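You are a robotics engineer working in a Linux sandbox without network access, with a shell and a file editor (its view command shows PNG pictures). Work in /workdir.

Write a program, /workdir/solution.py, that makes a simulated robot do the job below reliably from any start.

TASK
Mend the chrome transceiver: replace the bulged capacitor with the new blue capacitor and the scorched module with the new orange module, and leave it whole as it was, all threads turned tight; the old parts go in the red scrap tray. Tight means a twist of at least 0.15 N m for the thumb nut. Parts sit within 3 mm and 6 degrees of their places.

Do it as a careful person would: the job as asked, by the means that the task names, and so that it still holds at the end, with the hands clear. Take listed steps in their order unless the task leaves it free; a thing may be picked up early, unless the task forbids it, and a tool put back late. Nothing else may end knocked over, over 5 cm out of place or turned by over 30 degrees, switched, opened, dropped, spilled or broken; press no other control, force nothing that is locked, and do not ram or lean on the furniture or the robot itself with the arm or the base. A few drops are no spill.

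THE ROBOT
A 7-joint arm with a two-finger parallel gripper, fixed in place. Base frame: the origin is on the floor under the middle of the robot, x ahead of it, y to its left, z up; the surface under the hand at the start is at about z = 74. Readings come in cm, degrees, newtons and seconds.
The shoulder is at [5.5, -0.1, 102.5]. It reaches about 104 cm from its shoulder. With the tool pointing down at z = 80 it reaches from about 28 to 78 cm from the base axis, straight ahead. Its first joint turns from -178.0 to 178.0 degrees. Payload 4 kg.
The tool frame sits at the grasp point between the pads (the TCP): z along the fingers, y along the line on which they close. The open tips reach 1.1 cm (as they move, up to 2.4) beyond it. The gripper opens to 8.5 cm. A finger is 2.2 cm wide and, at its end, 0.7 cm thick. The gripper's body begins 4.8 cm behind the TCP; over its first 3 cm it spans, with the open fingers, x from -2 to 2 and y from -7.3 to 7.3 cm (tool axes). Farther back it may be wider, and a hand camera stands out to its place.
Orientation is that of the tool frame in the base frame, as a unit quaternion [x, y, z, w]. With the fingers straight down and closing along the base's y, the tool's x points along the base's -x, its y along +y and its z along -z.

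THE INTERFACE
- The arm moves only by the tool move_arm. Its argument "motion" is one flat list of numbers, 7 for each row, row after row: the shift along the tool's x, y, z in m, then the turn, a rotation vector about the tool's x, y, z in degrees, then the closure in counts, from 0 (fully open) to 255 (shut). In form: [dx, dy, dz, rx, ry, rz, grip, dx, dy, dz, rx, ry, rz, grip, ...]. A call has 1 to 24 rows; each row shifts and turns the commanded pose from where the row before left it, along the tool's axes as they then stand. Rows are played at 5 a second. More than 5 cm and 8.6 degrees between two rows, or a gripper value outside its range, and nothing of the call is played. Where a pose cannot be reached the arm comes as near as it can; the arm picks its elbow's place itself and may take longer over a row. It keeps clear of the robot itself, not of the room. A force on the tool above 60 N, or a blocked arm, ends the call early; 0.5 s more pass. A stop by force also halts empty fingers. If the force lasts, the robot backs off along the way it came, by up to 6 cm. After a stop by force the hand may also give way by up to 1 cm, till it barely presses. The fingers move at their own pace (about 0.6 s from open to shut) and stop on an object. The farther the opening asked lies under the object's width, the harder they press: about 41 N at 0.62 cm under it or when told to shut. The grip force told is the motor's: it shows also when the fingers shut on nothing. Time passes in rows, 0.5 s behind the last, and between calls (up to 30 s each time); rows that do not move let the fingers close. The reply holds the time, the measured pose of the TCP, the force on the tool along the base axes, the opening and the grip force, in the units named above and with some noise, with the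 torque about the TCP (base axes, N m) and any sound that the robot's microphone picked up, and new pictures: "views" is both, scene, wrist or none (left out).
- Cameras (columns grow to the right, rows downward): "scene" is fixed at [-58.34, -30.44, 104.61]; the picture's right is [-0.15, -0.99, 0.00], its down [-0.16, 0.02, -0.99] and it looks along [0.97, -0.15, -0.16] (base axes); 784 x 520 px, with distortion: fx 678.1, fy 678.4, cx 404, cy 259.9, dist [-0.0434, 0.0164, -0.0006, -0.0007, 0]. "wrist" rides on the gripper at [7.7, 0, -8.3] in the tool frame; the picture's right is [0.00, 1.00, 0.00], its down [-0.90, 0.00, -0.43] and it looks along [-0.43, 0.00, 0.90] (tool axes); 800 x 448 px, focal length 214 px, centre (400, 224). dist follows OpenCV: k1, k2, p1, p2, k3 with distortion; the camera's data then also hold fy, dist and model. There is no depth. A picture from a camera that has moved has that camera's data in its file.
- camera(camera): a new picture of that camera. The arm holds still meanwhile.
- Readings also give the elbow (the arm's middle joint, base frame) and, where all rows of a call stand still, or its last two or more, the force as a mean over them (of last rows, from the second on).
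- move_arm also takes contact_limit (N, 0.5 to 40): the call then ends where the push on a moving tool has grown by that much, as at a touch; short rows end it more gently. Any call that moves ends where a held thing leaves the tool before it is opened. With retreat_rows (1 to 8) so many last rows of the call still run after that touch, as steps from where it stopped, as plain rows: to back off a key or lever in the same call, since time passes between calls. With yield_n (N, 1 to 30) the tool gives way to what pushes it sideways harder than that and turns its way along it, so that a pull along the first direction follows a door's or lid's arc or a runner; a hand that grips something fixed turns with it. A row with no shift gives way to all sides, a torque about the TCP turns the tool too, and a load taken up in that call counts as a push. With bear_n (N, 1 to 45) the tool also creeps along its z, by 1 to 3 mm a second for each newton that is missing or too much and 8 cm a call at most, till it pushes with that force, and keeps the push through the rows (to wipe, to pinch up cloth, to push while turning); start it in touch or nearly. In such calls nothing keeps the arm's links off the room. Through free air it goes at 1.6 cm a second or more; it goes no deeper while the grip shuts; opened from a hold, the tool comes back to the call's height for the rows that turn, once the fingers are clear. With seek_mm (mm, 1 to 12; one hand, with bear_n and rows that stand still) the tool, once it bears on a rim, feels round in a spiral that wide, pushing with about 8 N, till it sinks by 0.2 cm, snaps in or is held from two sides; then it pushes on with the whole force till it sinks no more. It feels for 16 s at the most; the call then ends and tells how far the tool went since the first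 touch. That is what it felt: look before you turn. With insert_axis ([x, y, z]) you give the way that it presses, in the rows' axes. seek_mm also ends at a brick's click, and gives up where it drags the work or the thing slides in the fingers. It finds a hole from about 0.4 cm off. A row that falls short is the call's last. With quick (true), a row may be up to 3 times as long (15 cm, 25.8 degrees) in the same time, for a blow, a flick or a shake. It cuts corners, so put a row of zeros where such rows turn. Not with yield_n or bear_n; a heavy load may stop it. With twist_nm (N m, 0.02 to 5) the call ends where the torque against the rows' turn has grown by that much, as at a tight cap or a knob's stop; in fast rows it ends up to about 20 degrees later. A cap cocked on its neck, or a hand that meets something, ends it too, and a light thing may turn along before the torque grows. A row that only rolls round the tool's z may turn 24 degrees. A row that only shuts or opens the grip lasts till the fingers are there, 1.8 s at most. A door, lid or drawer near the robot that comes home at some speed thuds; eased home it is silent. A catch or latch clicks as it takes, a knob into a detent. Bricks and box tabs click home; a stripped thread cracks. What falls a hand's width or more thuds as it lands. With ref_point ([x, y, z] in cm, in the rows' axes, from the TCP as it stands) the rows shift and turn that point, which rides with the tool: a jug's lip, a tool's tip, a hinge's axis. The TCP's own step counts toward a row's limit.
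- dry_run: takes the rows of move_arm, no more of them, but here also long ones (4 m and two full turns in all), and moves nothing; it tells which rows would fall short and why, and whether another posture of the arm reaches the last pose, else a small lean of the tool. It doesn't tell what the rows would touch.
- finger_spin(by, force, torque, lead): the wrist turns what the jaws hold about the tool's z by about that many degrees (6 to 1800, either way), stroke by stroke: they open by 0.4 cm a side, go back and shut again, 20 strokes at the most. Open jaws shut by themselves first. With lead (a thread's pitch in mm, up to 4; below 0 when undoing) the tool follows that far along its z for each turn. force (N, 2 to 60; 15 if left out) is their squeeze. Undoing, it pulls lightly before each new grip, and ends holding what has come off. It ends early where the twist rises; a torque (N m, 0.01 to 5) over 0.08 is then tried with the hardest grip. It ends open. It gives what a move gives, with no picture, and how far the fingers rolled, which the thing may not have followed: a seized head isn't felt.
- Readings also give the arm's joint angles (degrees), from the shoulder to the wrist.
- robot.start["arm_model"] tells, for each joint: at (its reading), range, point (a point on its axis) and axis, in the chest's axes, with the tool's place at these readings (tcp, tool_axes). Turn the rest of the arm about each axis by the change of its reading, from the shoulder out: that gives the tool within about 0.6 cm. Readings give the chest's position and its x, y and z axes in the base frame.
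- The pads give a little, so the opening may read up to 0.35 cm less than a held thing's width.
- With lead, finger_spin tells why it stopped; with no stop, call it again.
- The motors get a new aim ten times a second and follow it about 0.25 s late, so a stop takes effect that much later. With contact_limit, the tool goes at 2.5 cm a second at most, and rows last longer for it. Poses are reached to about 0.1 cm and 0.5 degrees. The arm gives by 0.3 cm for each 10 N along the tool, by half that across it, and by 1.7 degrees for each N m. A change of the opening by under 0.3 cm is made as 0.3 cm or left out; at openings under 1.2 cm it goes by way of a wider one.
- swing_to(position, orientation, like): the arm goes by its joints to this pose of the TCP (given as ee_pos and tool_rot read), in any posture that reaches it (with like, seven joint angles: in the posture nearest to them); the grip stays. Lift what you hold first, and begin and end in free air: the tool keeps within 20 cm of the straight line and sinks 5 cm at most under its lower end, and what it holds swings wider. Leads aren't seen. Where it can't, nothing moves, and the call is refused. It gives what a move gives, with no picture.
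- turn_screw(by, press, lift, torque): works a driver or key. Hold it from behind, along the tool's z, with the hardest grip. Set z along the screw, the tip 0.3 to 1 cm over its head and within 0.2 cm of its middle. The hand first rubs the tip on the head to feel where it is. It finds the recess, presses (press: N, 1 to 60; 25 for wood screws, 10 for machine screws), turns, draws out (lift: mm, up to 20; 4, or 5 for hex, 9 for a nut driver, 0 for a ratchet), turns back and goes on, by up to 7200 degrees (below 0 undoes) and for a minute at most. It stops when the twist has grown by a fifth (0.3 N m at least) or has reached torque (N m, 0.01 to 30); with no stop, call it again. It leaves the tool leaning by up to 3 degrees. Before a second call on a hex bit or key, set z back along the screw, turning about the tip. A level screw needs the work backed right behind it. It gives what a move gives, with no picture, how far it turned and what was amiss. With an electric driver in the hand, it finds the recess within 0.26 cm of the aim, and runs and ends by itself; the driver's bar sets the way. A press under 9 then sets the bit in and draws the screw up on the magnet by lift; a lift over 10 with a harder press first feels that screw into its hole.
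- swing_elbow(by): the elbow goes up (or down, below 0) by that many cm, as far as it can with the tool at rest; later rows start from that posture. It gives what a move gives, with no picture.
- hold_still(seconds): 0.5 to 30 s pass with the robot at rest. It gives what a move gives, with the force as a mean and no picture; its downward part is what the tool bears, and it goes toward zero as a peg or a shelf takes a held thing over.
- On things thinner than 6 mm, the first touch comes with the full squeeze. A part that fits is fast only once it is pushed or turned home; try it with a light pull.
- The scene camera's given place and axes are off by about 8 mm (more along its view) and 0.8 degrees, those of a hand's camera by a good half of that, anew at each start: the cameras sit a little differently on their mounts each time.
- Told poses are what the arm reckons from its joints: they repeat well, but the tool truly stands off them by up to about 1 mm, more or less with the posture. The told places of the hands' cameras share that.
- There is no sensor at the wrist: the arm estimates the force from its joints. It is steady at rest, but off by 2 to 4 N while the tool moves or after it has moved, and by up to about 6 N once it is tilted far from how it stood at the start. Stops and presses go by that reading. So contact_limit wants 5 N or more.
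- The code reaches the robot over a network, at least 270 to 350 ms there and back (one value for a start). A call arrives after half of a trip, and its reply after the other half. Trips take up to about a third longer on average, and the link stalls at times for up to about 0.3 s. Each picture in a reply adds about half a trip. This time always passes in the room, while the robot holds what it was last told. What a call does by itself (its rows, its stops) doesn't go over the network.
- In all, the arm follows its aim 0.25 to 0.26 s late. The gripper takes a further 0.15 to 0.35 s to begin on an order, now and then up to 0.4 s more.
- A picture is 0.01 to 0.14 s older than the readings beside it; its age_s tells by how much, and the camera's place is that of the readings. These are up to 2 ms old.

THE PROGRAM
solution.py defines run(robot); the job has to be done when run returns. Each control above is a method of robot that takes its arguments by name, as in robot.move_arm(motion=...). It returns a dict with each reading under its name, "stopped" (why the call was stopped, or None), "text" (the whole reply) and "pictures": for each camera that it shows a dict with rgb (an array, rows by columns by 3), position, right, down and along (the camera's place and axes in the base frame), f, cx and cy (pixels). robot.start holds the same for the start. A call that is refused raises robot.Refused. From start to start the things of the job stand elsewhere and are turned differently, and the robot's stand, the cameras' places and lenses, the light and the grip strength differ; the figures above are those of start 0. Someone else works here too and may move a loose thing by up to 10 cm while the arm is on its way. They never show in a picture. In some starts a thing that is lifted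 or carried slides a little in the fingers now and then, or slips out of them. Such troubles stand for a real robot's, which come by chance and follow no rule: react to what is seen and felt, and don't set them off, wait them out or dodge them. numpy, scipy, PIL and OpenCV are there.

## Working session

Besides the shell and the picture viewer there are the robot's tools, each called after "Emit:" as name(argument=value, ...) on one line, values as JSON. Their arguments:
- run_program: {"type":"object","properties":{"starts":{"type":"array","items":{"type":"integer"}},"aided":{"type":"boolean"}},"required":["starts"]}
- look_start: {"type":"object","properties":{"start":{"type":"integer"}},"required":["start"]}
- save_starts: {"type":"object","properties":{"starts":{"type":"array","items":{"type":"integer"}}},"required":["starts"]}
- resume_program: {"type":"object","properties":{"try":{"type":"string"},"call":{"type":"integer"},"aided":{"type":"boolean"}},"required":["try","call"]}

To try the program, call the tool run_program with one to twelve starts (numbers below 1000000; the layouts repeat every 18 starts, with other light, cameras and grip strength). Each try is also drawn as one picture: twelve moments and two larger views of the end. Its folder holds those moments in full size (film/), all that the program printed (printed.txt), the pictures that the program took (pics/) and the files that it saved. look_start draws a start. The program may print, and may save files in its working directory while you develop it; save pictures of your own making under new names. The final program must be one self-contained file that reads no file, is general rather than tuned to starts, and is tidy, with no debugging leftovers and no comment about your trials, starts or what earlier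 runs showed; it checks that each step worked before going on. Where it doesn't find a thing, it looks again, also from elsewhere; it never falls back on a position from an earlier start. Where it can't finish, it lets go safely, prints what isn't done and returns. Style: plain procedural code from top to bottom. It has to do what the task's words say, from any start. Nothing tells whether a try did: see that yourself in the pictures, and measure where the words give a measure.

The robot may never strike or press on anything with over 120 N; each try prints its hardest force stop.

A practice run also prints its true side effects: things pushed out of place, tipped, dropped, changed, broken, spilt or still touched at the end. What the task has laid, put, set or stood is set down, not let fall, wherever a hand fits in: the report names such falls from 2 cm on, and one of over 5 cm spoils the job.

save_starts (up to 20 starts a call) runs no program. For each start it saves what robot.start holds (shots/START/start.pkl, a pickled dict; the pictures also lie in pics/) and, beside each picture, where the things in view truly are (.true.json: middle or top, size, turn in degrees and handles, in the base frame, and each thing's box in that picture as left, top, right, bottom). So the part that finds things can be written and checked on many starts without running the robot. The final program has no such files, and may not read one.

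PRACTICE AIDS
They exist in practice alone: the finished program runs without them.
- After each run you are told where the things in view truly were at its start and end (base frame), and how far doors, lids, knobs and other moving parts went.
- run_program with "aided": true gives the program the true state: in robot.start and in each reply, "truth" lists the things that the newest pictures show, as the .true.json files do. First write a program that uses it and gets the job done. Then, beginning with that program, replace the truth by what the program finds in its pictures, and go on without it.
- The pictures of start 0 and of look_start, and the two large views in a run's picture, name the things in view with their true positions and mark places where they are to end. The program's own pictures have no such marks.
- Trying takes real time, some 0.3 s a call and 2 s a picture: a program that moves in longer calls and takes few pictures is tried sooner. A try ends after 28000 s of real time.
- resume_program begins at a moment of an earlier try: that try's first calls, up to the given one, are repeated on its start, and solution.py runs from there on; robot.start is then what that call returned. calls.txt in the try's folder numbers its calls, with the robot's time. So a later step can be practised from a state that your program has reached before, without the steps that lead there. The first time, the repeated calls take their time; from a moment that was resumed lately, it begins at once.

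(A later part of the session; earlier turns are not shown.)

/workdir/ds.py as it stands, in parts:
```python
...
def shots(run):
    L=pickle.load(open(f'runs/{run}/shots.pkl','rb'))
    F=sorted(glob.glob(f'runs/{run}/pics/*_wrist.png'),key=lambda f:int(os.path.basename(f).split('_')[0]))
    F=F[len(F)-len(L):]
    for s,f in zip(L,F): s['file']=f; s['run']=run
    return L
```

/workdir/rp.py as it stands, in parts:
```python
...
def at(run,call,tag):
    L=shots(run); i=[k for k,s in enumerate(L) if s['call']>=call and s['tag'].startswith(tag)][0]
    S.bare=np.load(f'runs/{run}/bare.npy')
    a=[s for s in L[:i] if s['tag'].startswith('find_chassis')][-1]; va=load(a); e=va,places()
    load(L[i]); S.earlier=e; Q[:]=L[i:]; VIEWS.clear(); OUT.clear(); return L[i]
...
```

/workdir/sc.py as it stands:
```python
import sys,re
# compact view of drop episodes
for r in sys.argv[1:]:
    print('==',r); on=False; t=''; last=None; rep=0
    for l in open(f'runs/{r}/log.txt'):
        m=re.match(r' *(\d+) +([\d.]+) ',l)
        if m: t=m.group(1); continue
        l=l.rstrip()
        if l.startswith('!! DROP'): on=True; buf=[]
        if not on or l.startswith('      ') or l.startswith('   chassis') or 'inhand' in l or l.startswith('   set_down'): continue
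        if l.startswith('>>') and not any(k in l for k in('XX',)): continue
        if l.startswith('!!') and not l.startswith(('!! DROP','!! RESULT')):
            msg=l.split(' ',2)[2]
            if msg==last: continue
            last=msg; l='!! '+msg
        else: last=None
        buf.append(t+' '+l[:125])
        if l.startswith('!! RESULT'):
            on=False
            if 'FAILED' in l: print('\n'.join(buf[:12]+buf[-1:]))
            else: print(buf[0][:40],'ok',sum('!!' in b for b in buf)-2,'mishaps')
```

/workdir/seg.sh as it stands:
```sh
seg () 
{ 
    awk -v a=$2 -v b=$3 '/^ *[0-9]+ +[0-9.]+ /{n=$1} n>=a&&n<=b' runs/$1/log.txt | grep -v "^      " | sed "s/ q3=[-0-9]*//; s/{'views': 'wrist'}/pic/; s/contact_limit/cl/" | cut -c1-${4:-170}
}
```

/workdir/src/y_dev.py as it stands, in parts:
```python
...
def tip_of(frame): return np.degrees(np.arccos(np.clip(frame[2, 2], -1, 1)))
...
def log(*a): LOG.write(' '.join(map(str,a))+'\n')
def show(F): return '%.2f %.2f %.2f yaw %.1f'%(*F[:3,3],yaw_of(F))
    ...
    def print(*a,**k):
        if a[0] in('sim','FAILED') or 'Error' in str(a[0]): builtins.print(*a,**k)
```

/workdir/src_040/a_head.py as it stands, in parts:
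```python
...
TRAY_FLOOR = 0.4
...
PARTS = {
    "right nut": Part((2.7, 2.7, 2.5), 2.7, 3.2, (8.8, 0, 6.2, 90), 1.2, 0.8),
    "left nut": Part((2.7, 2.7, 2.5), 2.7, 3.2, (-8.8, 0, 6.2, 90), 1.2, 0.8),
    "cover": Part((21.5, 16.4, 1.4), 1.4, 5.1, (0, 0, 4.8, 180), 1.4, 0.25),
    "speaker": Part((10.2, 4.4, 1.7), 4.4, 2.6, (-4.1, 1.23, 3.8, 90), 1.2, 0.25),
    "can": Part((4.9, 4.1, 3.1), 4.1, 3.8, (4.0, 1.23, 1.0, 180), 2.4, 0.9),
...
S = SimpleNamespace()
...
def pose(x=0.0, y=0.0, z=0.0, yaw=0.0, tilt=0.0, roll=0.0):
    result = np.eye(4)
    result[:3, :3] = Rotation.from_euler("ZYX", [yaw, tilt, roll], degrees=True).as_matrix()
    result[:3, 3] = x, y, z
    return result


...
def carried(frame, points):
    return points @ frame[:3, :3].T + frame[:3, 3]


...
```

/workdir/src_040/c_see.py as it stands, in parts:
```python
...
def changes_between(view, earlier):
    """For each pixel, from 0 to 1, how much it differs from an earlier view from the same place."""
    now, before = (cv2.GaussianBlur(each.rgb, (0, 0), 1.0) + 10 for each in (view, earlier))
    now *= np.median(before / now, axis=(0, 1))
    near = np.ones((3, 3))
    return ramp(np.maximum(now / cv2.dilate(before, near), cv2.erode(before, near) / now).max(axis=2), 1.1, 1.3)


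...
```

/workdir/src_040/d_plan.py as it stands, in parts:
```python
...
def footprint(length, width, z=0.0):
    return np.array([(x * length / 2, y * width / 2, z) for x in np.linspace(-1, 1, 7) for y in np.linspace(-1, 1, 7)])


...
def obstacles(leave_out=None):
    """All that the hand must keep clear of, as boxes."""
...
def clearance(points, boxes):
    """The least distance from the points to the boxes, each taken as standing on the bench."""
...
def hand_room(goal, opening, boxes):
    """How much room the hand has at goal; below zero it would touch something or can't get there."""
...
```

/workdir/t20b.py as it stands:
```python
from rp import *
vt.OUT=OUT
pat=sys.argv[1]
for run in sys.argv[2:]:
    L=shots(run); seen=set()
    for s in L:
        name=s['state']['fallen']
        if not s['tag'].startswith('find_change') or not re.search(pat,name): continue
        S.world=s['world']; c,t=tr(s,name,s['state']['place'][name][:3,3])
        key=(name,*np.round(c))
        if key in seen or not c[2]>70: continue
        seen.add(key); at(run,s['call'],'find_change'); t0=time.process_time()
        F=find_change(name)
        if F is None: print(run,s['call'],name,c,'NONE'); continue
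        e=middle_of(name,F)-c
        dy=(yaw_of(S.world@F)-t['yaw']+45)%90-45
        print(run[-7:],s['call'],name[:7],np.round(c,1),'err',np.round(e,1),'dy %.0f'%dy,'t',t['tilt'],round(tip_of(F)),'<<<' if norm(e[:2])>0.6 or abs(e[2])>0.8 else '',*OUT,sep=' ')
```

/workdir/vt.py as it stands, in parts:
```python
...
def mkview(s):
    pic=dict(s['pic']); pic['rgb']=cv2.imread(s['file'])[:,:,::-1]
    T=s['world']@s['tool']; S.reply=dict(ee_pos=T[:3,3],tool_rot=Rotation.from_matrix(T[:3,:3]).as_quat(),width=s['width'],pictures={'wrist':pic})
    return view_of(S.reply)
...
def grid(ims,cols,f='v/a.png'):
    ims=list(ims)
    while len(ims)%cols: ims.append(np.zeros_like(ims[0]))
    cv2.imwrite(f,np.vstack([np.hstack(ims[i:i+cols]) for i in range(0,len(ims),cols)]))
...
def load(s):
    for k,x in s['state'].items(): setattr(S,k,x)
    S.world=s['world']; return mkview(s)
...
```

```bash
cd /workdir && python t20b.py nut 040_start127 040_start128 040_start132; . seg.sh; seg 040_start128 150 260 150 | grep -v "^ *[0-9]* *[0-9.]* \(move\|swing\)" | head -70
```

```text
tart127 131 left nu [-5.1 -2.3 81.4] err [-2.9  2.5  0. ] dy -32 t 0 180 <<<
tart128 167 left nu [ 19.2 -15.9  75.2] err [-27.1  15.8   6.2] dy 18 t 0 63 <<<
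tart132 159 left nu [  7.  -15.2  75.2] err [-15.4  15.5   6.2] dy -31 t 0 63 <<<
 152  717.5 finge  -8.62  -0.10  83.85 y -90 l  0 w4.08 F[-2 -1  1] {'by': -900, 'torque': 1.0, 'lead': -1.0, 'force': 20}  fingers rolled: -900.0 str
   chassis 0.02 -0.01 74.00 yaw -0.1 moved 0.01 err -0.18 0.04 0.00 dyaw -0.1 tilt 0/0
 160  777.7 finge  -8.61  -0.12  84.55 y -90 l  0 w2.72 F[ 0  0 -1] {'by': -900, 'torque': 1.0, 'lead': -1.0, 'force': 20} STOP fingers rolled: -540.0
>> free_spot left nut
!! DROP left nut x share 0.75 16.68 -12.10 89.00 yaw 89.5
>> recover left nut
   locate-in left nut -8.79 1.19 80.87 yaw -51.1 err -27.33 16.26 6.24 dyaw -12.1 tilt 0/63
>> seize left nut
!! seize the fingers did not get the left nut
!! recover the fingers did not get the left nut
>> recover left nut
   locate-in left nut -7.56 0.11 80.20 yaw -2.1 err -26.79 16.05 6.25 dyaw 36.9 tilt 0/0
>> seize left nut
!! seize the fingers did not get the left nut
!! recover the fingers did not get the left nut
>> recover left nut
   locate-in left nut -7.98 0.09 82.70 yaw -0.1 err -27.21 16.03 6.25 dyaw 38.9 tilt 0/180
>> seize left nut
!! seize the fingers did not get the left nut
!! recover the fingers did not get the left nut
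>> recover left nut
   locate-in left nut -8.73 1.29 81.55 yaw -54.1 err -27.23 16.22 6.35 dyaw -15.1 tilt 0/90
>> seize left nut
!! seize the fingers did not get the left nut
!! recover the fingers did not get the left nut
>> recover left nut
   locate-in left nut -7.58 0.09 80.20 yaw -0.1 err -26.81 16.03 6.25 dyaw 38.9 tilt 0/0
>> seize left nut
!! seize the fingers did not get the left nut
!! recover the fingers did not get the left nut
>> recover left nut
   locate-in left nut -8.49 1.29 80.87 yaw -66.1 err -27.28 16.21 6.24 dyaw -27.1 tilt 0/63
>> seize left nut
!! seize the fingers did not get the left nut
!! recover the fingers did not get the left nut
>> recover left nut
   locate-in left nut -7.38 -0.00 80.20 yaw -0.9 err -26.61 15.94 6.25 dyaw 38.0 tilt 0/0
>> seize left nut
!! seize the fingers did not get the left nut
!! recover the fingers did not get the left nut
>> recover left nut
   locate-in left nut -7.90 0.17 82.70 yaw -8.5 err -27.14 16.12 6.25 dyaw 30.4 tilt 0/180
>> seize left nut
```

```bash
cd /workdir && awk -v a=192 -v b=216 '/^ *[0-9]+ +[0-9.]+ /{n=$1} n>=a&&n<=b' runs/040_start128/log.txt | grep -v "tipped" | cut -c1-120 | head -60; python - <<'E'
from rp import *
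L=shots('040_start128')
for s in L:
    if 190<=s['call']<=215: print(s['call'],s['tag'],s['file'])
s=[s for s in L if s['call']>=194][0]; load(s); print(S.bench, S.place.keys()); 
for k,F in S.place.items(): print(k,show(F))
E
```

```text
 192  884.3 move_  -7.32   0.24  89.08 y  15 l 15 w1.48 F[-1 -1  0] q3=2  
>> recover left nut
 193  889.1 swing   0.06  -6.78  92.99 y  90 l  6 w1.48 F[ 0  0 -1] q3=0  
 194  890.3 move_   0.04  -6.78  92.95 y  90 l  6 w1.48 F[ 0  0 -1] q3=0 {'views': 'wrist'} 
      search nut 0.55 -7.58 0.09 80.20 yaw -0.1 t0
      search nut 0.55 -7.68 0.09 80.20 yaw -0.1 t0
      search nut 0.00 14.31 4.11 74.00 yaw -0.0 t0
      search nut 0.00 13.91 4.11 74.00 yaw -6.0 t0
      fit nut 0.35 -7.68 0.11 80.20 yaw -0.2 t0
   locate-in left nut -8.73 1.29 81.55 yaw -54.1 err -27.23 16.22 6.35 dyaw -15.1 tilt 0/90
 195  895.5 swing  11.78 -18.92  89.08 y  90 l  6 w1.48 F[-1 -1  1] q3=-1  
 196  896.7 move_  11.75 -18.89  89.04 y  90 l  6 w1.48 F[-1  0  0] q3=-1 {'views': 'wrist'} 
      search nut 0.21 15.91 -7.59 74.00 yaw -0.0 t0
 197  899.1 swing  11.71 -24.94  89.07 y  90 l  6 w1.48 F[ 0 -1  0] q3=-1  
 198  900.3 move_  11.71 -24.90  89.03 y  90 l  6 w1.48 F[ 0 -1 -1] q3=-1 {'views': 'wrist'} 
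      search nut 0.14 15.81 -8.19 74.00 yaw -0.0 t0
 199  904.6 swing  22.00  -8.79 100.94 y  90 l  6 w1.48 F[ 0 -1 -1] q3=1  
 200  905.9 move_  21.98  -8.79 100.97 y  90 l  6 w1.48 F[ 0 -1 -1] q3=1 {'views': 'wrist'} 
      search nut 0.50 31.90 -8.70 74.00 yaw -0.0 t0
 201  909.6 swing  26.98 -15.36  88.95 y  90 l  6 w1.48 F[0 0 1] q3=0  
 202  910.8 move_  26.98 -15.35  88.98 y  90 l  6 w1.48 F[0 0 1] q3=0 {'views': 'wrist'} 
      search nut 0.53 32.27 -12.51 74.00 yaw -0.0 t0
 203  913.4 swing  37.77 -19.31  88.95 y  90 l  6 w1.48 F[0 0 0] q3=0  
 204  914.7 move_  37.75 -19.29  88.97 y  90 l  6 w1.48 F[ 0 -1  0] q3=0 {'views': 'wrist'} 
      search nut 0.53 32.35 -12.51 74.00 yaw -0.0 t0
      search nut 0.14 33.45 -13.11 74.00 yaw -0.0 t0
      fit nut 0.38 32.84 -13.09 72.04 yaw -1.6 t0
      fit nut 0.21 33.09 -12.98 74.00 yaw -0.2 t0
 205  919.5 swing  -0.02 -12.79 100.93 y  90 l  6 w1.48 F[ 0 -2  0] q3=0  
 206  920.7 move_   0.02 -12.79 100.92 y  90 l  6 w1.48 F[ 0 -2  0] q3=0 {'views': 'wrist'} 
      search nut 0.44 15.20 -7.40 74.00 yaw -0.0 t0
 207  924.6 swing  10.45 -14.33  88.99 y  90 l  6 w1.48 F[-1 -1  0] q3=0  
 208  925.9 move_  10.43 -14.32  89.00 y  90 l  6 w1.48 F[-1 -1  0] q3=0 {'views': 'wrist'} 
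      search nut 0.24 15.75 -7.35 74.00 yaw -0.0 t0
 209  929.8 swing -21.95  -8.74 101.01 y  90 l  6 w1.48 F[ 0 -1  0] q3=1  
 210  931.0 move_ -22.00  -8.82 100.92 y  90 l  6 w1.48 F[0 0 0] q3=1 {'views': 'wrist'} 
      search nut 0.13 -5.90 -11.00 74.00 yaw -0.0 t0
>> seize left nut
 211  935.3 move_ -22.01  -8.83 100.92 y  90 l  6 w5.49 F[0 0 0] q3=1  
 212  939.0 swing  -8.51  -0.10  88.92 y  36 l 15 w5.49 F[ 0 -1  0] q3=0  
 213  940.0 move_  -8.52  -0.08  88.97 y  36 l 15 w5.49 F[ 0 -1  0] q3=0  
 214  943.5 move_  -8.47  -0.08  83.96 y  36 l 15 w5.49 F[ 0 -2  1] q3=1 {'contact_limit': 6} 
 215  945.5 move_  -8.46  -0.07  83.99 y  36 l 15 w0.00 F[ 0 -2  1] q3=1  
 216  947.0 move_  -8.46  -0.07  83.99 y  36 l 15 w1.00 F[ 0 -2  1] q3=1  
!! seize the fingers did not get the left nut
!! recover the fingers did not get the left nut
194 find_change/find_change/recover runs/040_start128/pics/233_wrist.png
196 measure/recover runs/040_start128/pics/235_wrist.png
198 measure/recover runs/040_start128/pics/237_wrist.png
200 guesses/recover runs/040_start128/pics/239_wrist.png
202 measure/recover runs/040_start128/pics/241_wrist.png
204 measure/recover runs/040_start128/pics/243_wrist.png
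206 guesses/recover runs/040_start128/pics/246_wrist.png
208 measure/recover runs/040_start128/pics/248_wrist.png
210 guesses/recover runs/040_start128/pics/250_wrist.png
[[ 43.5  18. ]
 [-44.   18. ]
 [-44.  -19. ]
 [ 43.5 -19. ]] dict_keys(['tray', 'new module', 'new capacitor', 'right nut', 'left nut'])
tray 21.55 4.42 74.00 yaw 0.04
new module 7.23 -14.28 74.00 yaw 104.52
new capacitor 12.82 -16.07 74.00 yaw -154.49
right nut 19.02 -15.85 74.00 yaw -13.33
left nut 16.71 -12.09 74.00 yaw -90.50
```

```bash
cd /workdir && python - <<'E'
from rp import *
ims=[]
for run,calls in (('040_start128',(167,200)),('040_start132',(159,192)),('040_start127',(131,))):
    L=shots(run)
    for c in calls:
        s=[s for s in L if s['call']>=c][0]; v=load(s)
        print(run,s['call'],s['tag'],[np.round(carried(inv(S.world),np.array(t['centre'])),1) for t in s['truth'] if t['name']=='thumb nut'])
        ims.append(cv2.imread(s['file']))
grid(ims,2)
E
```

```text
040_start128 167 find_change/find_change/recover [array([  5.5, -51.7,   5.8]), array([ 19.2, -15.9,  75.2])]
040_start128 200 guesses/recover [array([  5.5, -51.7,   5.8]), array([ 19.2, -15.9,  75.2])]
040_start132 159 find_change/find_change/recover [array([ 24.8, -42.9,   1.3]), array([  7. , -15.2,  75.2])]
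040_start132 192 guesses/recover [array([ 24.8, -42.9,   1.3]), array([  7. , -15.2,  75.2])]
040_start127 131 find_change/find_change/recover [array([-5.1, -2.3, 81.4]), array([ -0.1, -14.9,  75.2])]
```

View /workdir/v/a.png

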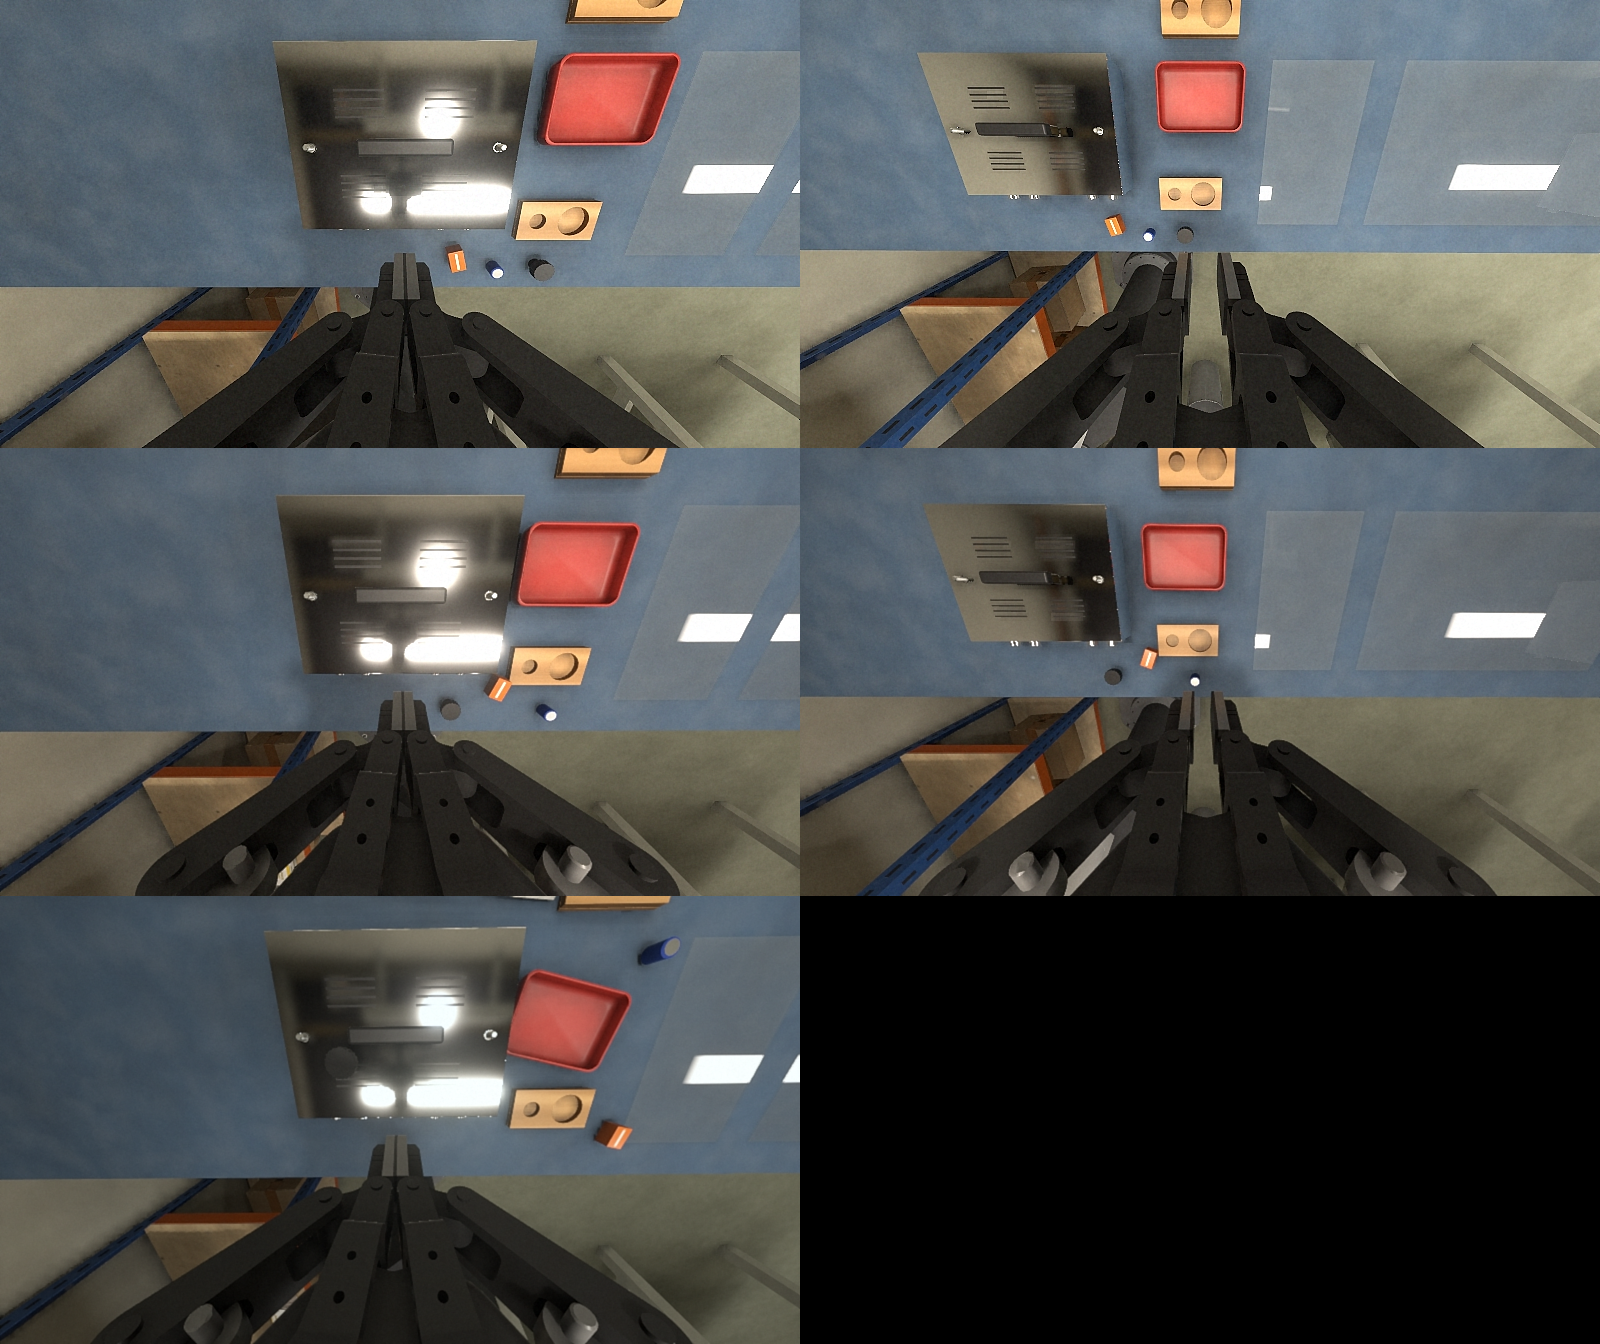

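```bash
cd /workdir && python - <<'E'
from rp import *
s=at('040_start127',131,'find_change'); v=mkview(s); e,pl=S.earlier
ch=changes_between(v,e)
now, before = (cv2.GaussianBlur(each.rgb, (0, 0), 1.0) + 10 for each in (v, e))
now *= np.median(before / now, axis=(0, 1))
r=np.abs(np.log(now/before)).max(axis=2)
box=(250,20,540,240); x0,y0,x1,y1=box
def g(a): return cv2.resize(np.repeat((255*np.clip(a,0,1))[y0:y1,x0:x1,None],3,2).astype(np.uint8),None,fx=2.5,fy=2.5)
def c(v): return cv2.resize((255*np.clip(v.rgb/255,0,1)**0.6).astype(np.uint8)[y0:y1,x0:x1,::-1],None,fx=2.5,fy=2.5)
grid([c(e),c(v),g(ch),g(r*4)],2)
import glob
for run in sorted(glob.glob('runs/03[78]_start*')):
    L=shots(run[5:]); s=[s for s in L if 'can' in s['state']['place'] and 'can' not in s['state']['seated']][0]; load(s)
    print(run[-3:],' '.join('%s(%.0f,%.0f)'%(k[:1]+k.split()[-1][:3],*F[:2,3]) for k,F in S.place.items()), 'edge %.0f'%S.bench[:,1].min())
E
```

```text
108 ttra(24,-1) nmod(14,0) ncap(22,-16) rnut(7,-15) lnut(17,7) ccov(-26,-0) sspe(-13,-15) ccan(-1,-15) edge -20
109 ttra(19,1) nmod(29,-13) ncap(27,8) rnut(-0,-15) lnut(14,-16) ccov(-26,0) sspe(-13,-15) ccan(7,-15) edge -20
110 ttra(22,4) nmod(7,-14) ncap(14,-16) rnut(20,-16) lnut(26,-16) ccov(-26,0) sspe(-13,-15) ccan(0,-15) edge -20
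111 ttra(22,4) nmod(18,-16) ncap(8,-14) rnut(-17,-1) lnut(-7,-15) ccov(-30,-0) sspe(-16,-13) ccan(0,-15) edge -20
112 ttra(21,4) nmod(29,-7) ncap(8,-14) rnut(14,-16) lnut(-22,-16) ccov(-26,-2) sspe(-13,-15) ccan(0,-15) edge -20
113 ttra(19,1) nmod(0,-15) ncap(13,-16) rnut(-33,-15) lnut(21,-16) ccov(-26,0) sspe(-13,-15) ccan(7,-15) edge -19
114 ttra(20,3) nmod(13,-12) ncap(6,-14) rnut(20,-16) lnut(28,-15) ccov(-27,-0) sspe(-13,-15) ccan(-1,-15) edge -20
115 ttra(22,1) nmod(19,-16) ncap(28,-15) rnut(5,-11) lnut(11,-15) ccov(-26,-0) sspe(-13,-15) ccan(-2,-15) edge -20
116 ttra(19,5) nmod(23,-16) ncap(-7,-14) rnut(-13,-15) lnut(28,-2) ccov(-26,0) sspe(-23,-14) ccan(0,-15) edge -20
117 ttra(19,5) nmod(3,-15) ncap(18,-16) rnut(-3,-16) lnut(27,-2) ccov(-26,-0) sspe(-13,-15) ccan(10,-15) edge -20
118 ttra(22,4) nmod(17,-4) ncap(-24,-15) rnut(7,-15) lnut(28,-15) ccov(-26,-0) sspe(-13,-15) ccan(0,-15) edge -20
119 ttra(21,4) nmod(9,-15) ncap(19,-16) rnut(-22,-16) lnut(28,-15) ccov(-26,-3) sspe(-13,-15) ccan(0,-15) edge -20
120 ttra(19,2) nmod(16,-15) ncap(8,-14) rnut(-16,1) lnut(-16,-8) ccov(-28,1) sspe(-13,-15) ccan(0,-15) edge -20
121 ttra(22,4) nmod(26,-15) ncap(28,-4) rnut(11,-16) lnut(4,-15) ccov(-26,0) sspe(-13,-15) ccan(-3,-15) edge -20
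122 ttra(21,1) nmod(21,-15) ncap(8,-14) rnut(14,-16) lnut(-22,-16) ccov(-26,-3) sspe(-13,-15) ccan(0,-15) edge -20
123 ttra(19,5) nmod(0,-14) ncap(14,-16) rnut(-27,-16) lnut(26,-16) ccov(-26,-1) sspe(-13,-15) ccan(7,-15) edge -20
124 ttra(20,1) nmod(8,-14) ncap(21,-16) rnut(-33,-15) lnut(28,-15) ccov(-26,0) sspe(-13,-15) ccan(0,-15) edge -20
125 ttra(21,0) nmod(12,-18) ncap(21,-16) rnut(28,-15) lnut(10,-14) ccov(-25,-1) sspe(-13,-15) ccan(0,-15) edge -20
```

View /workdir/v/a.png

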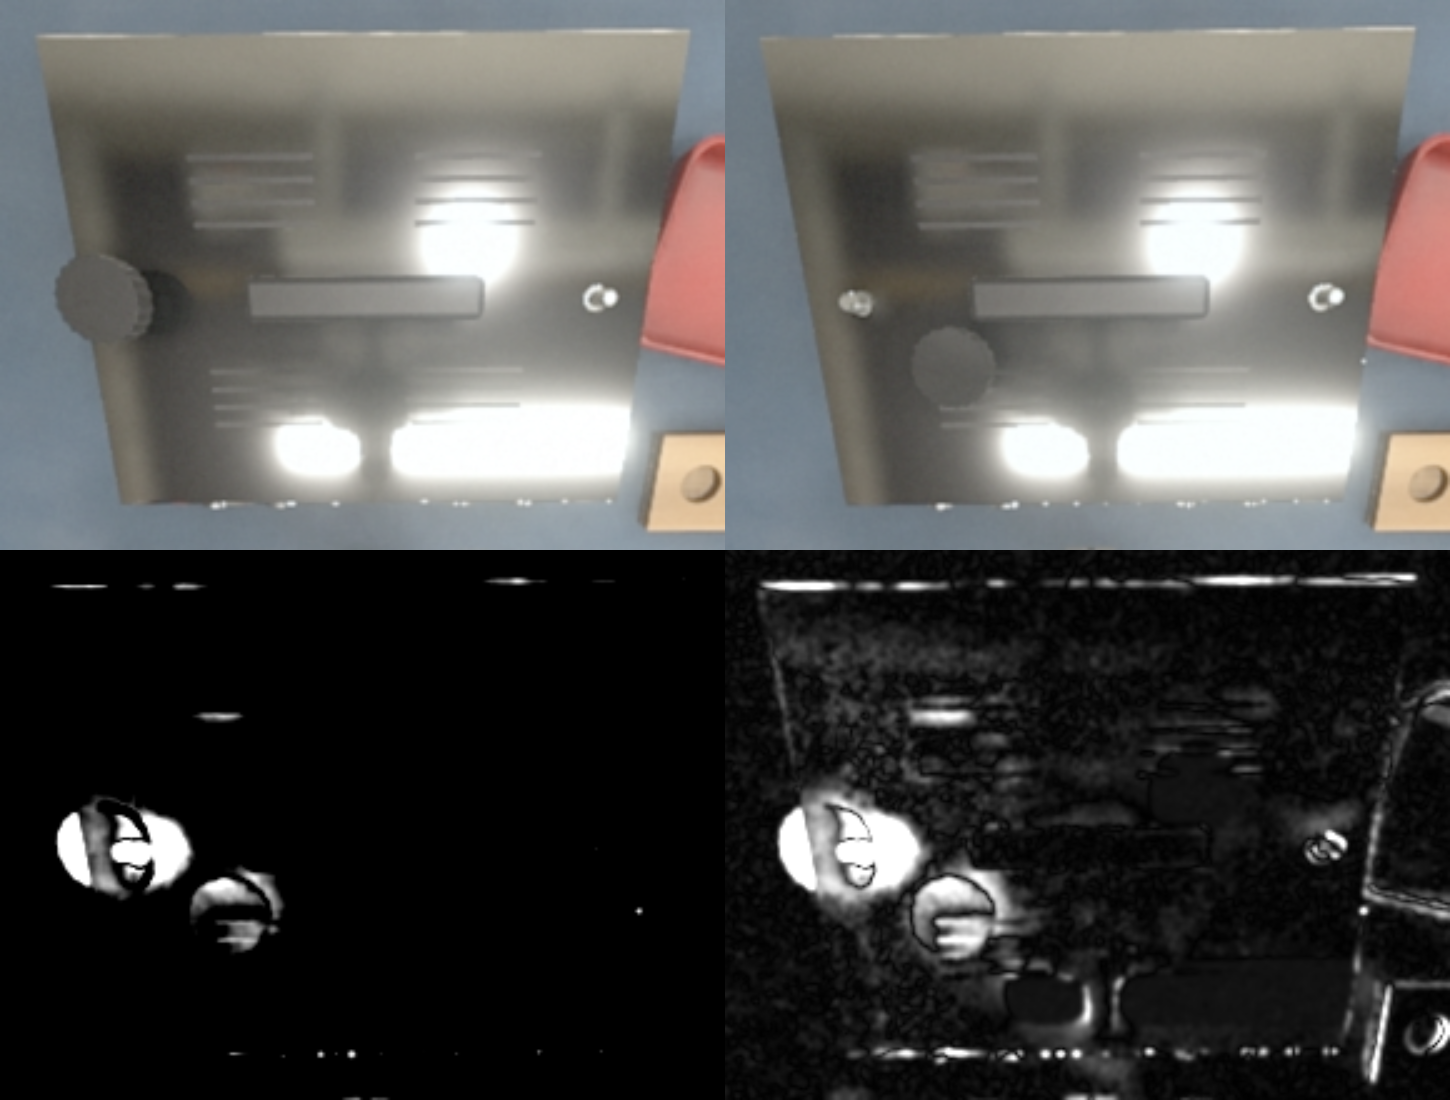

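```bash
cd /workdir && for d in runs/0[1-3]*_start*; do if ! grep -q "!! DROP" $d/log.txt 2>/dev/null && grep -q "slipped out" $d/log.txt 2>/dev/null; then echo "== $d"; grep -m1 -B6 "slipped out" $d/log.txt | grep -v "^      " | cut -c1-135 | tail -4; fi; done 2>/dev/null | tail -70
```

```text
== runs/017_start1
 370 1210.4 move_ -26.00   0.18  79.07 y 180 l  0 w2.60 F[-1 -1  2] q3=0 {'contact_limit': 6} 
 371 1212.0 move_ -25.99   0.18  79.08 y 180 l  0 w1.39 F[-2 -1  1] q3=-1  
 372 1213.4 move_ -25.96   0.18  88.99 y 180 l  0 w0.00 F[-2 -1  1] q3=-1  STOP
!! take_up the cover slipped out of the fingers
== runs/023_start18
 306 1145.4 move_  19.01 -15.83  88.97 y   0 l  0 w2.02 F[ 1  0 -2] q3=2 {'views': 'wrist'} 
   inhand lifted new module [-0.15  0.01 -0.02] tilt 0/0 dyaw 0.3 w 2.02
 307 1153.7 swing   4.79   0.62  88.97 y 173 l  0 w0.00 F[ 1  0 -1] q3=0  STOP heard: thud stopped: the held thing left the tool; the c
!! snap_in the new module slipped out of the fingers
== runs/024_start13
 386 1355.6 move_ -25.99   0.08  79.09 y 180 l  0 w2.60 F[ 1 -1  2] q3=0 {'contact_limit': 6} 
 387 1357.0 move_ -26.01   0.08  79.09 y 180 l  0 w1.40 F[1 0 1] q3=0  
 388 1358.5 move_ -26.04   0.03  89.07 y 180 l  0 w0.00 F[ 0 -1 -2] q3=-1  STOP
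!! take_up the cover slipped out of the fingers
== runs/024_start18
 286 1132.5 move_  13.03 -15.97  89.00 y   0 l  0 w2.02 F[0 1 0] q3=4 {'views': 'wrist'} 
   inhand lifted new module [-0.11  0.07  0.02] tilt 0/0 dyaw 0.2 w 2.02
 287 1139.4 swing   7.03  -2.43  89.11 y 138 l  0 w0.00 F[1 1 0] q3=0  STOP stopped: the held thing left the tool; the commanded pose i
!! snap_in the new module slipped out of the fingers
== runs/025_start1
 142  722.4 swing -26.06  -0.04  88.93 y 180 l  0 w1.39 F[ 0  0 -1] q3=-1  
 143  723.6 move_ -26.04   0.04  82.62 y 180 l  0 w1.39 F[-1  0  0] q3=-1  
 144  726.7 move_ -26.03   0.01  80.76 y 180 l  0 w0.00 F[-2  0  2] q3=-1 {'contact_limit': 6} STOP
!! park the cover slipped out of the fingers
== runs/025_start15
 226  964.5 move_  -4.08   1.19  88.98 y-180 l  0 w1.80 F[0 0 0] q3=1 {'views': 'wrist'} 
   inhand lifted old capacitor [-0.13  0.   -0.04] tilt 0/0 dyaw 0.0 w 1.8
 227  967.0 swing  -0.06   1.10  89.02 y 160 l  1 w0.00 F[-1  0  1] q3=1  STOP heard: thud stopped: the held thing left the tool; the c
!! discard the old capacitor slipped out of the fingers
== runs/037_start114
 107  258.1 swing  20.60 -16.93  88.98 y 150 l 48 w1.77 F[ 1 -1 -1] q3=0  
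 108  259.3 move_  20.58 -16.93  80.29 y 150 l 48 w1.77 F[ 0  0 -1] q3=-1  
 109  263.1 move_  20.72 -16.96  77.10 y 150 l 48 w0.00 F[-1  0  0] q3=-2 {'contact_limit': 6} STOP
!! park the new capacitor slipped out of the fingers
== runs/037_start115
  89  409.8 move_   8.82   0.10  89.06 y -90 l  0 w2.72 F[ 0 -2  0] q3=-44 {'views': 'wrist'} 
   inhand lifted right nut [-0.03 -0.05 -0.08] tilt 0/0 dyaw -0.3 w 2.72
  90  424.5 swing   6.98 -14.57  88.90 y -49 l  0 w0.00 F[-1 -2 -1] q3=2  STOP heard: thud stopped: the held thing left the tool; the c
!! park the right nut slipped out of the fingers
```

```bash
cd /workdir && python sc.py 040_start131 | cut -c1-140; . seg.sh; seg 040_start131 540 580 140 | tail -32; python - <<'E'
from rp import *
L=shots('040_start131'); S.bare=np.load('runs/040_start131/bare.npy')
s=[s for s in L if s['call']>=576][0]; load(s); print(s['call'],s['tag'],S.held,S.held_width); print(np.round(S.grasp,2),np.round(S.way,2))
for k,F in S.place.items(): print(k,show(F),tip_of(F))
print([show(b[0]) for b in S.fixtures])
E
```

```text
== 040_start131
143 !! DROP cover x share 0.33 -8.63 -0. ok 0 mishaps
219 !! DROP new capacitor test share 1.0 ok 0 mishaps
257 !! DROP old module test share 0.59 1 ok 4 mishaps
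371 !! DROP new module test share 1.00 3 ok 1 mishaps
463 !! DROP can test share 0.51 -1.42 -6 ok 1 mishaps
559 !! DROP old capacitor test share 0.00 -4.09 1.15 81.09 yaw -0.1
564    locate-in old capacitor -3.92 1.11 75.00 yaw -12.3 err 0.14 0.01 -0.15 dyaw -12.2 tilt 0/0
576    locate tray 19.45 0.89 74.00 yaw 146.2 moved 0.0 err 0.03 -0.06 -0.00 dyaw 0.2 tilt 0/0
576 !! the tray is out of reach
580    locate tray 19.46 0.88 74.00 yaw 146.2 moved 0.0 err 0.04 -0.07 -0.00 dyaw 0.2 tilt 0/0
580 !! the tray is out of reach
584    locate tray 19.45 0.90 74.00 yaw 146.2 moved 0.0 err 0.03 -0.05 -0.00 dyaw 0.2 tilt 0/0
584 !! the tray is out of reach
588    locate tray 19.44 0.87 74.00 yaw 146.2 moved 0.0 err 0.02 -0.08 -0.00 dyaw 0.2 tilt 0/0
588 !! the tray is out of reach
592    locate tray 19.45 0.90 74.00 yaw 146.2 moved 0.0 err 0.03 -0.05 -0.00 dyaw 0.2 tilt 0/0
592 !! the tray is out of reach
612 !! RESULT old capacitor FAILED a step failed again and again
651 !! DROP speaker test share 1.00 -4.1 ok 0 mishaps
701 !! DROP cover test share 0.82 -4.73  ok 0 mishaps
 560 1833.9 move_  -4.11   1.12  81.11 y-180 l  0 w3.89 F[ 1 -2  1]  
 561 1836.2 move_  -4.11   1.12  81.11 y-180 l  0 w0.00 F[ 1 -2  1]  
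 562 1837.5 move_  -4.09   1.18  89.05 y-180 l  0 w0.00 F[-1 -1  0]  
>> recover old capacitor
 563 1842.9 swing   0.04  -6.82  92.91 y  90 l  6 w0.00 F[-1 -1  0]  
 564 1844.2 move_   0.04  -6.82  92.93 y  90 l  6 w0.00 F[-1 -1  0] pic 
   locate-in old capacitor -3.92 1.11 75.00 yaw -12.3 err 0.14 0.01 -0.15 dyaw -12.2 tilt 0/0
>> seize old capacitor
 565 1847.6 move_   0.04  -6.82  92.93 y  90 l  6 w4.80 F[-1 -1  0]  
 566 1851.2 swing  -3.94   1.11  89.05 y  48 l  0 w4.80 F[ 1 -1  1]  
 567 1853.0 move_  -3.90   1.15  86.06 y  48 l  0 w4.80 F[ 0 -1  0]  
 568 1858.7 move_  -3.90   1.15  77.96 y  48 l  0 w4.80 F[ 2 -1  2] {'cl': 6} 
 569 1860.1 move_  -3.91   1.19  78.23 y  48 l  0 w1.80 F[ 1 -2  4]  
 570 1863.9 move_  -3.91   1.10  81.03 y  48 l  0 w1.80 F[ 0 -1  0] {'cl': 7} 
 571 1865.2 move_  -3.89   1.10  89.02 y  48 l  0 w1.80 F[ 2  0 -1]  
>> discard old capacitor
 572 1866.5 move_  -3.91   1.12  88.97 y  48 l  0 w1.80 F[ 2  0 -1] pic 
   inhand lifted old capacitor [-0.05 -0.04 -0.15] tilt 0/0 dyaw -42.0 w 1.8
 573 1870.9 swing  14.38  -5.93  89.00 y  90 l  6 w1.80 F[-1 -1  1]  
 574 1872.2 move_  14.37  -5.93  88.99 y  90 l  6 w1.80 F[-1 -1  1] pic 
 575 1874.4 swing  24.52  -5.96  88.98 y  90 l  6 w1.75 F[ 1 -1  2]  
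 576 1875.8 move_  24.47  -5.91  89.07 y  90 l  6 w1.75 F[ 1 -1  2] pic 
   locate tray 19.45 0.89 74.00 yaw 146.2 moved 0.0 err 0.03 -0.06 -0.00 dyaw 0.2 tilt 0/0
!! discard the tray is out of reach
>> discard old capacitor
 577 1881.6 swing  14.43  -5.93  89.08 y  90 l  6 w1.75 F[ 2  1 -1]  
 578 1882.9 move_  14.45  -5.95  89.00 y  90 l  6 w1.75 F[ 2  1 -1] pic 
 579 1885.0 swing  24.49  -5.89  89.02 y  90 l  6 w1.75 F[ 0 -1  2]  
 580 1886.3 move_  24.45  -5.89  89.02 y  90 l  6 w1.75 F[ 0 -1  2] pic 
   locate tray 19.46 0.88 74.00 yaw 146.2 moved 0.0 err 0.04 -0.07 -0.00 dyaw 0.2 tilt 0/0
!! discard the tray is out of reach
>> discard old capacitor
576 measure/locate old capacitor 1.8
[[ 1.   -0.    0.   -0.08]
 [ 0.   -1.   -0.    0.05]
 [ 0.    0.   -1.    3.27]
 [ 0.    0.    0.    1.  ]] [[1. 0. 0. 0.]
 [0. 1. 0. 0.]
 [0. 0. 1. 0.]
 [0. 0. 0. 1.]]
tray 19.44 0.87 74.00 yaw 146.18 1.2074182697257333e-06
right nut -14.87 -16.01 74.00 yaw 172.19 8.537736462515939e-07
left nut -32.96 -14.99 74.00 yaw 179.41 0.0
cover -26.03 0.03 74.00 yaw 179.59 8.537736462515939e-07
speaker -23.77 -12.79 76.20 yaw 178.67 89.99999999999999
new capacitor 21.00 -16.00 74.00 yaw 90.00 0.0
old module 19.02 1.14 74.67 yaw -64.07 12.000000000000078
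new module 0.00 -14.00 74.00 yaw -0.00 0.0
can -7.00 -15.00 74.00 yaw 90.00 0.0
['20.04 -9.11 74.00 yaw 0.08', '21.54 14.44 74.00 yaw 0.02']
```

```bash
cd /workdir && python - <<'E'
from rp import *
L=shots('040_start131'); S.bare=np.load('runs/040_start131/bare.npy')
s=[s for s in L if s['call']>=576][0]; load(s); name='old capacitor'
boxes=obstacles(); print(S.seated, carried(inv(S.world),S.shoulder))
body = np.vstack([footprint(*PARTS[name].size[:2]), footprint(*PARTS[name].size)])
for tilt in (0,12,-12,24,-24):
  for y in (-1.5,0,1.5):
    row=[]
    for x in np.arange(-3.5,3.6):
        r=[]
        for yaw in range(0,360,30):
            frame = S.place["tray"] @ pose(x, y, TRAY_FLOOR + abs(tilt) / 45, yaw, tilt) @ S.way
            goal = frame @ inv(S.grasp)
            r.append((min(clearance(carried(frame, body), boxes), hand_room(goal, S.held_width + 0.8, boxes)),clearance(carried(frame, body), boxes)))
        row.append('%5.1f/%4.1f'%max(r))
    print(tilt,y,*row)
E
```

```text
set() [ -8.78 -66.64 102.49]
0 -1.5  -9.0/ 1.0  -9.0/ 0.9  -9.0/ 0.4  -9.0/-0.1  -9.0/-0.6  -9.0/-0.6  -9.0/-0.0  -9.0/ 0.7
0 0  -9.0/ 1.0  -9.0/ 0.3  -9.0/-0.4  -9.0/-0.9  -9.0/-1.0  -9.0/-0.9  -9.0/-0.5  -9.0/ 0.2
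0 1.5  -9.0/ 1.0  -9.0/ 0.6  -9.0/ 0.1  -9.0/-0.6  -9.0/-0.6  -9.0/-0.1  -9.0/ 0.4  -9.0/ 0.7
12 -1.5  -0.3/ 0.7   0.1/ 0.4  -0.1/ 0.0  -9.0/-0.1  -9.0/-0.6  -9.0/-0.6  -9.0/ 0.1  -9.0/ 0.7
12 0  -0.3/ 0.7   0.0/ 0.1  -0.8/-0.7  -0.9/-0.9  -1.0/-1.0  -0.9/-0.9  -0.7/-0.7  -0.1/ 0.1
12 1.5  -0.3/ 0.7  -0.3/ 0.9  -0.3/ 0.0  -0.8/-0.8  -0.6/-0.6  -0.2/-0.1  -0.2/ 0.4  -0.2/ 0.7
-12 -1.5  -0.2/ 1.0   0.1/ 0.4  -0.0/ 0.0  -0.4/-0.2  -0.7/-0.7  -0.6/-0.6  -0.3/-0.3  -0.2/ 0.6
-12 0  -0.2/ 0.7  -0.1/ 0.1  -0.7/-0.7  -0.9/-0.9  -1.0/-1.0  -0.9/-0.9  -0.7/-0.7   0.0/ 0.1
-12 1.5  -0.2/ 0.7  -0.3/ 0.9  -0.3/ 0.0  -0.7/-0.7  -0.7/-0.6  -0.3/-0.1  -0.3/ 0.4  -0.3/ 0.6
24 -1.5  -0.1/ 0.5  -0.2/ 0.9  -0.3/-0.1  -0.3/-0.2  -0.9/-0.5  -0.7/-0.7  -0.2/-0.2   0.1/ 0.4
24 0  -0.1/ 0.3   0.1/ 0.1  -0.7/-0.7  -0.9/-0.9  -1.0/-1.0  -0.9/-0.9  -0.6/-0.6  -0.3/ 0.3
24 1.5  -0.3/ 0.7  -0.3/ 0.5  -0.3/-0.0  -0.6/-0.6  -0.5/-0.5  -0.3/-0.0  -0.3/ 0.1  -0.3/ 0.7
-24 -1.5   0.0/ 0.5  -0.2/ 0.1  -0.2/-0.1  -0.4/-0.2  -0.7/-0.7  -0.6/-0.6  -0.2/-0.2   0.1/ 0.4
-24 0   0.2/ 0.3   0.0/ 0.1  -0.6/-0.4  -0.9/-0.9  -1.0/-1.0  -0.9/-0.9  -0.7/-0.6  -0.2/-0.2
-24 1.5  -0.1/ 0.9  -0.2/ 0.5  -0.3/-0.0  -0.6/-0.6  -0.5/-0.5  -0.2/-0.0  -0.2/ 0.5  -0.1/ 0.6
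```

```bash
cd /workdir && . seg.sh; grep -n "DROP\|RESULT" runs/040_start134/log.txt | cut -c1-100; n=$(grep -n "DROP old capacitor" runs/040_start134/log.txt | cut -d: -f1); tail -n +$n runs/040_start134/log.txt | grep -v "^      " | grep -v "^ *[0-9]* *[0-9.]* \(move\|swing\)" | head -30 | cut -c1-150; ls runs/040_start134
```

```text
453:!! RESULT left nut ok
469:!! DROP cover x share 0.68 -17.69 0.01 89.00 yaw -0.1
519:!! RESULT cover ok
621:!! DROP new capacitor test share 0.48 2.22 -6.70 89.00 yaw -89.4
805:!! RESULT new capacitor ok
820:!! DROP old module test share 0.06 4.82 1.41 89.00 yaw 0.0
879:!! RESULT old module ok
910:!! DROP new module test share 0.84 7.08 -1.51 89.00 yaw -129.2
1047:!! RESULT new module ok
1074:!! DROP can test share 0.28 1.12 -10.50 89.00 yaw -0.0
1192:!! RESULT can ok
1207:!! DROP old capacitor test share 0.92 17.14 4.44 89.00 yaw 0.0
1296:!! RESULT old capacitor ok
1325:!! DROP speaker test share 1.00 -4.09 1.20 85.16 yaw -90.0
1469:!! RESULT speaker ok
1494:!! DROP cover test share 0.08 -23.96 0.05 89.00 yaw 0.1
1568:!! RESULT cover ok
!! DROP old capacitor test share 0.92 17.14 4.44 89.00 yaw 0.0
>> recover old capacitor
   locate-in old capacitor 16.58 3.28 74.90 yaw 148.2 err 0.13 -0.27 -0.40 dyaw -10.9 tilt 90/90
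   locate old capacitor 14.00 4.61 75.30 yaw 159.0 moved 5.1 err -0.04 -0.14 0.00 dyaw -0.1 tilt 90/90
>> discard old capacitor
   locate tray 19.01 4.65 74.00 yaw 156.2 moved 0.0 err 0.03 -0.19 -0.00 dyaw 0.1 tilt 0/0
>> take_up old capacitor
   chassis -0.00 -0.03 74.00 yaw 0.0 moved 0.02 err 0.10 -0.17 -0.00 dyaw -0.1 tilt 0/0
   locate old capacitor 13.98 4.61 75.30 yaw 159.0 moved 0.0 err -0.07 -0.14 0.00 dyaw -0.1 tilt 90/90
>> seize old capacitor
!! seize the hand has no room to take the old capacitor
!! take_up the hand has no room to take the old capacitor
!! discard the hand has no room to take the old capacitor
>> discard old capacitor
   locate tray 19.00 4.68 74.00 yaw 156.1 moved 0.0 err 0.02 -0.16 -0.00 dyaw -0.0 tilt 0/0
   locate tray 18.98 4.66 74.00 yaw 156.1 moved 0.0 err 0.00 -0.18 -0.00 dyaw 0.0 tilt 0/0
!! RESULT old capacitor ok
>> take_up speaker
   chassis 0.01 -0.03 74.00 yaw 0.0 moved 0.01 err 0.11 -0.17 -0.00 dyaw -0.1 tilt 0/0
   locate speaker -13.05 -15.07 74.00 yaw 179.8 moved 0.0 err 0.11 -0.12 0.05 dyaw -0.3 tilt 0/0
>> seize speaker
!! DROP speaker test share 1.00 -4.09 1.20 85.16 yaw -90.0
>> recover speaker
   locate-in speaker -3.93 1.12 77.80 yaw -89.7 err 0.06 -0.07 0.05 dyaw 0.2 tilt 0/0
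>> seize speaker
!! seize the speaker slipped out of the fingers
!! recover the speaker slipped out of the fingers
>> recover speaker
   locate-in speaker -3.93 1.08 77.80 yaw -89.5 err 0.06 -0.10 0.05 dyaw 0.3 tilt 0/0
>> seize speaker
bare.npy
calls.txt
film
film.png
log.txt
pics
printed.txt
shots.pkl
solution.py
```

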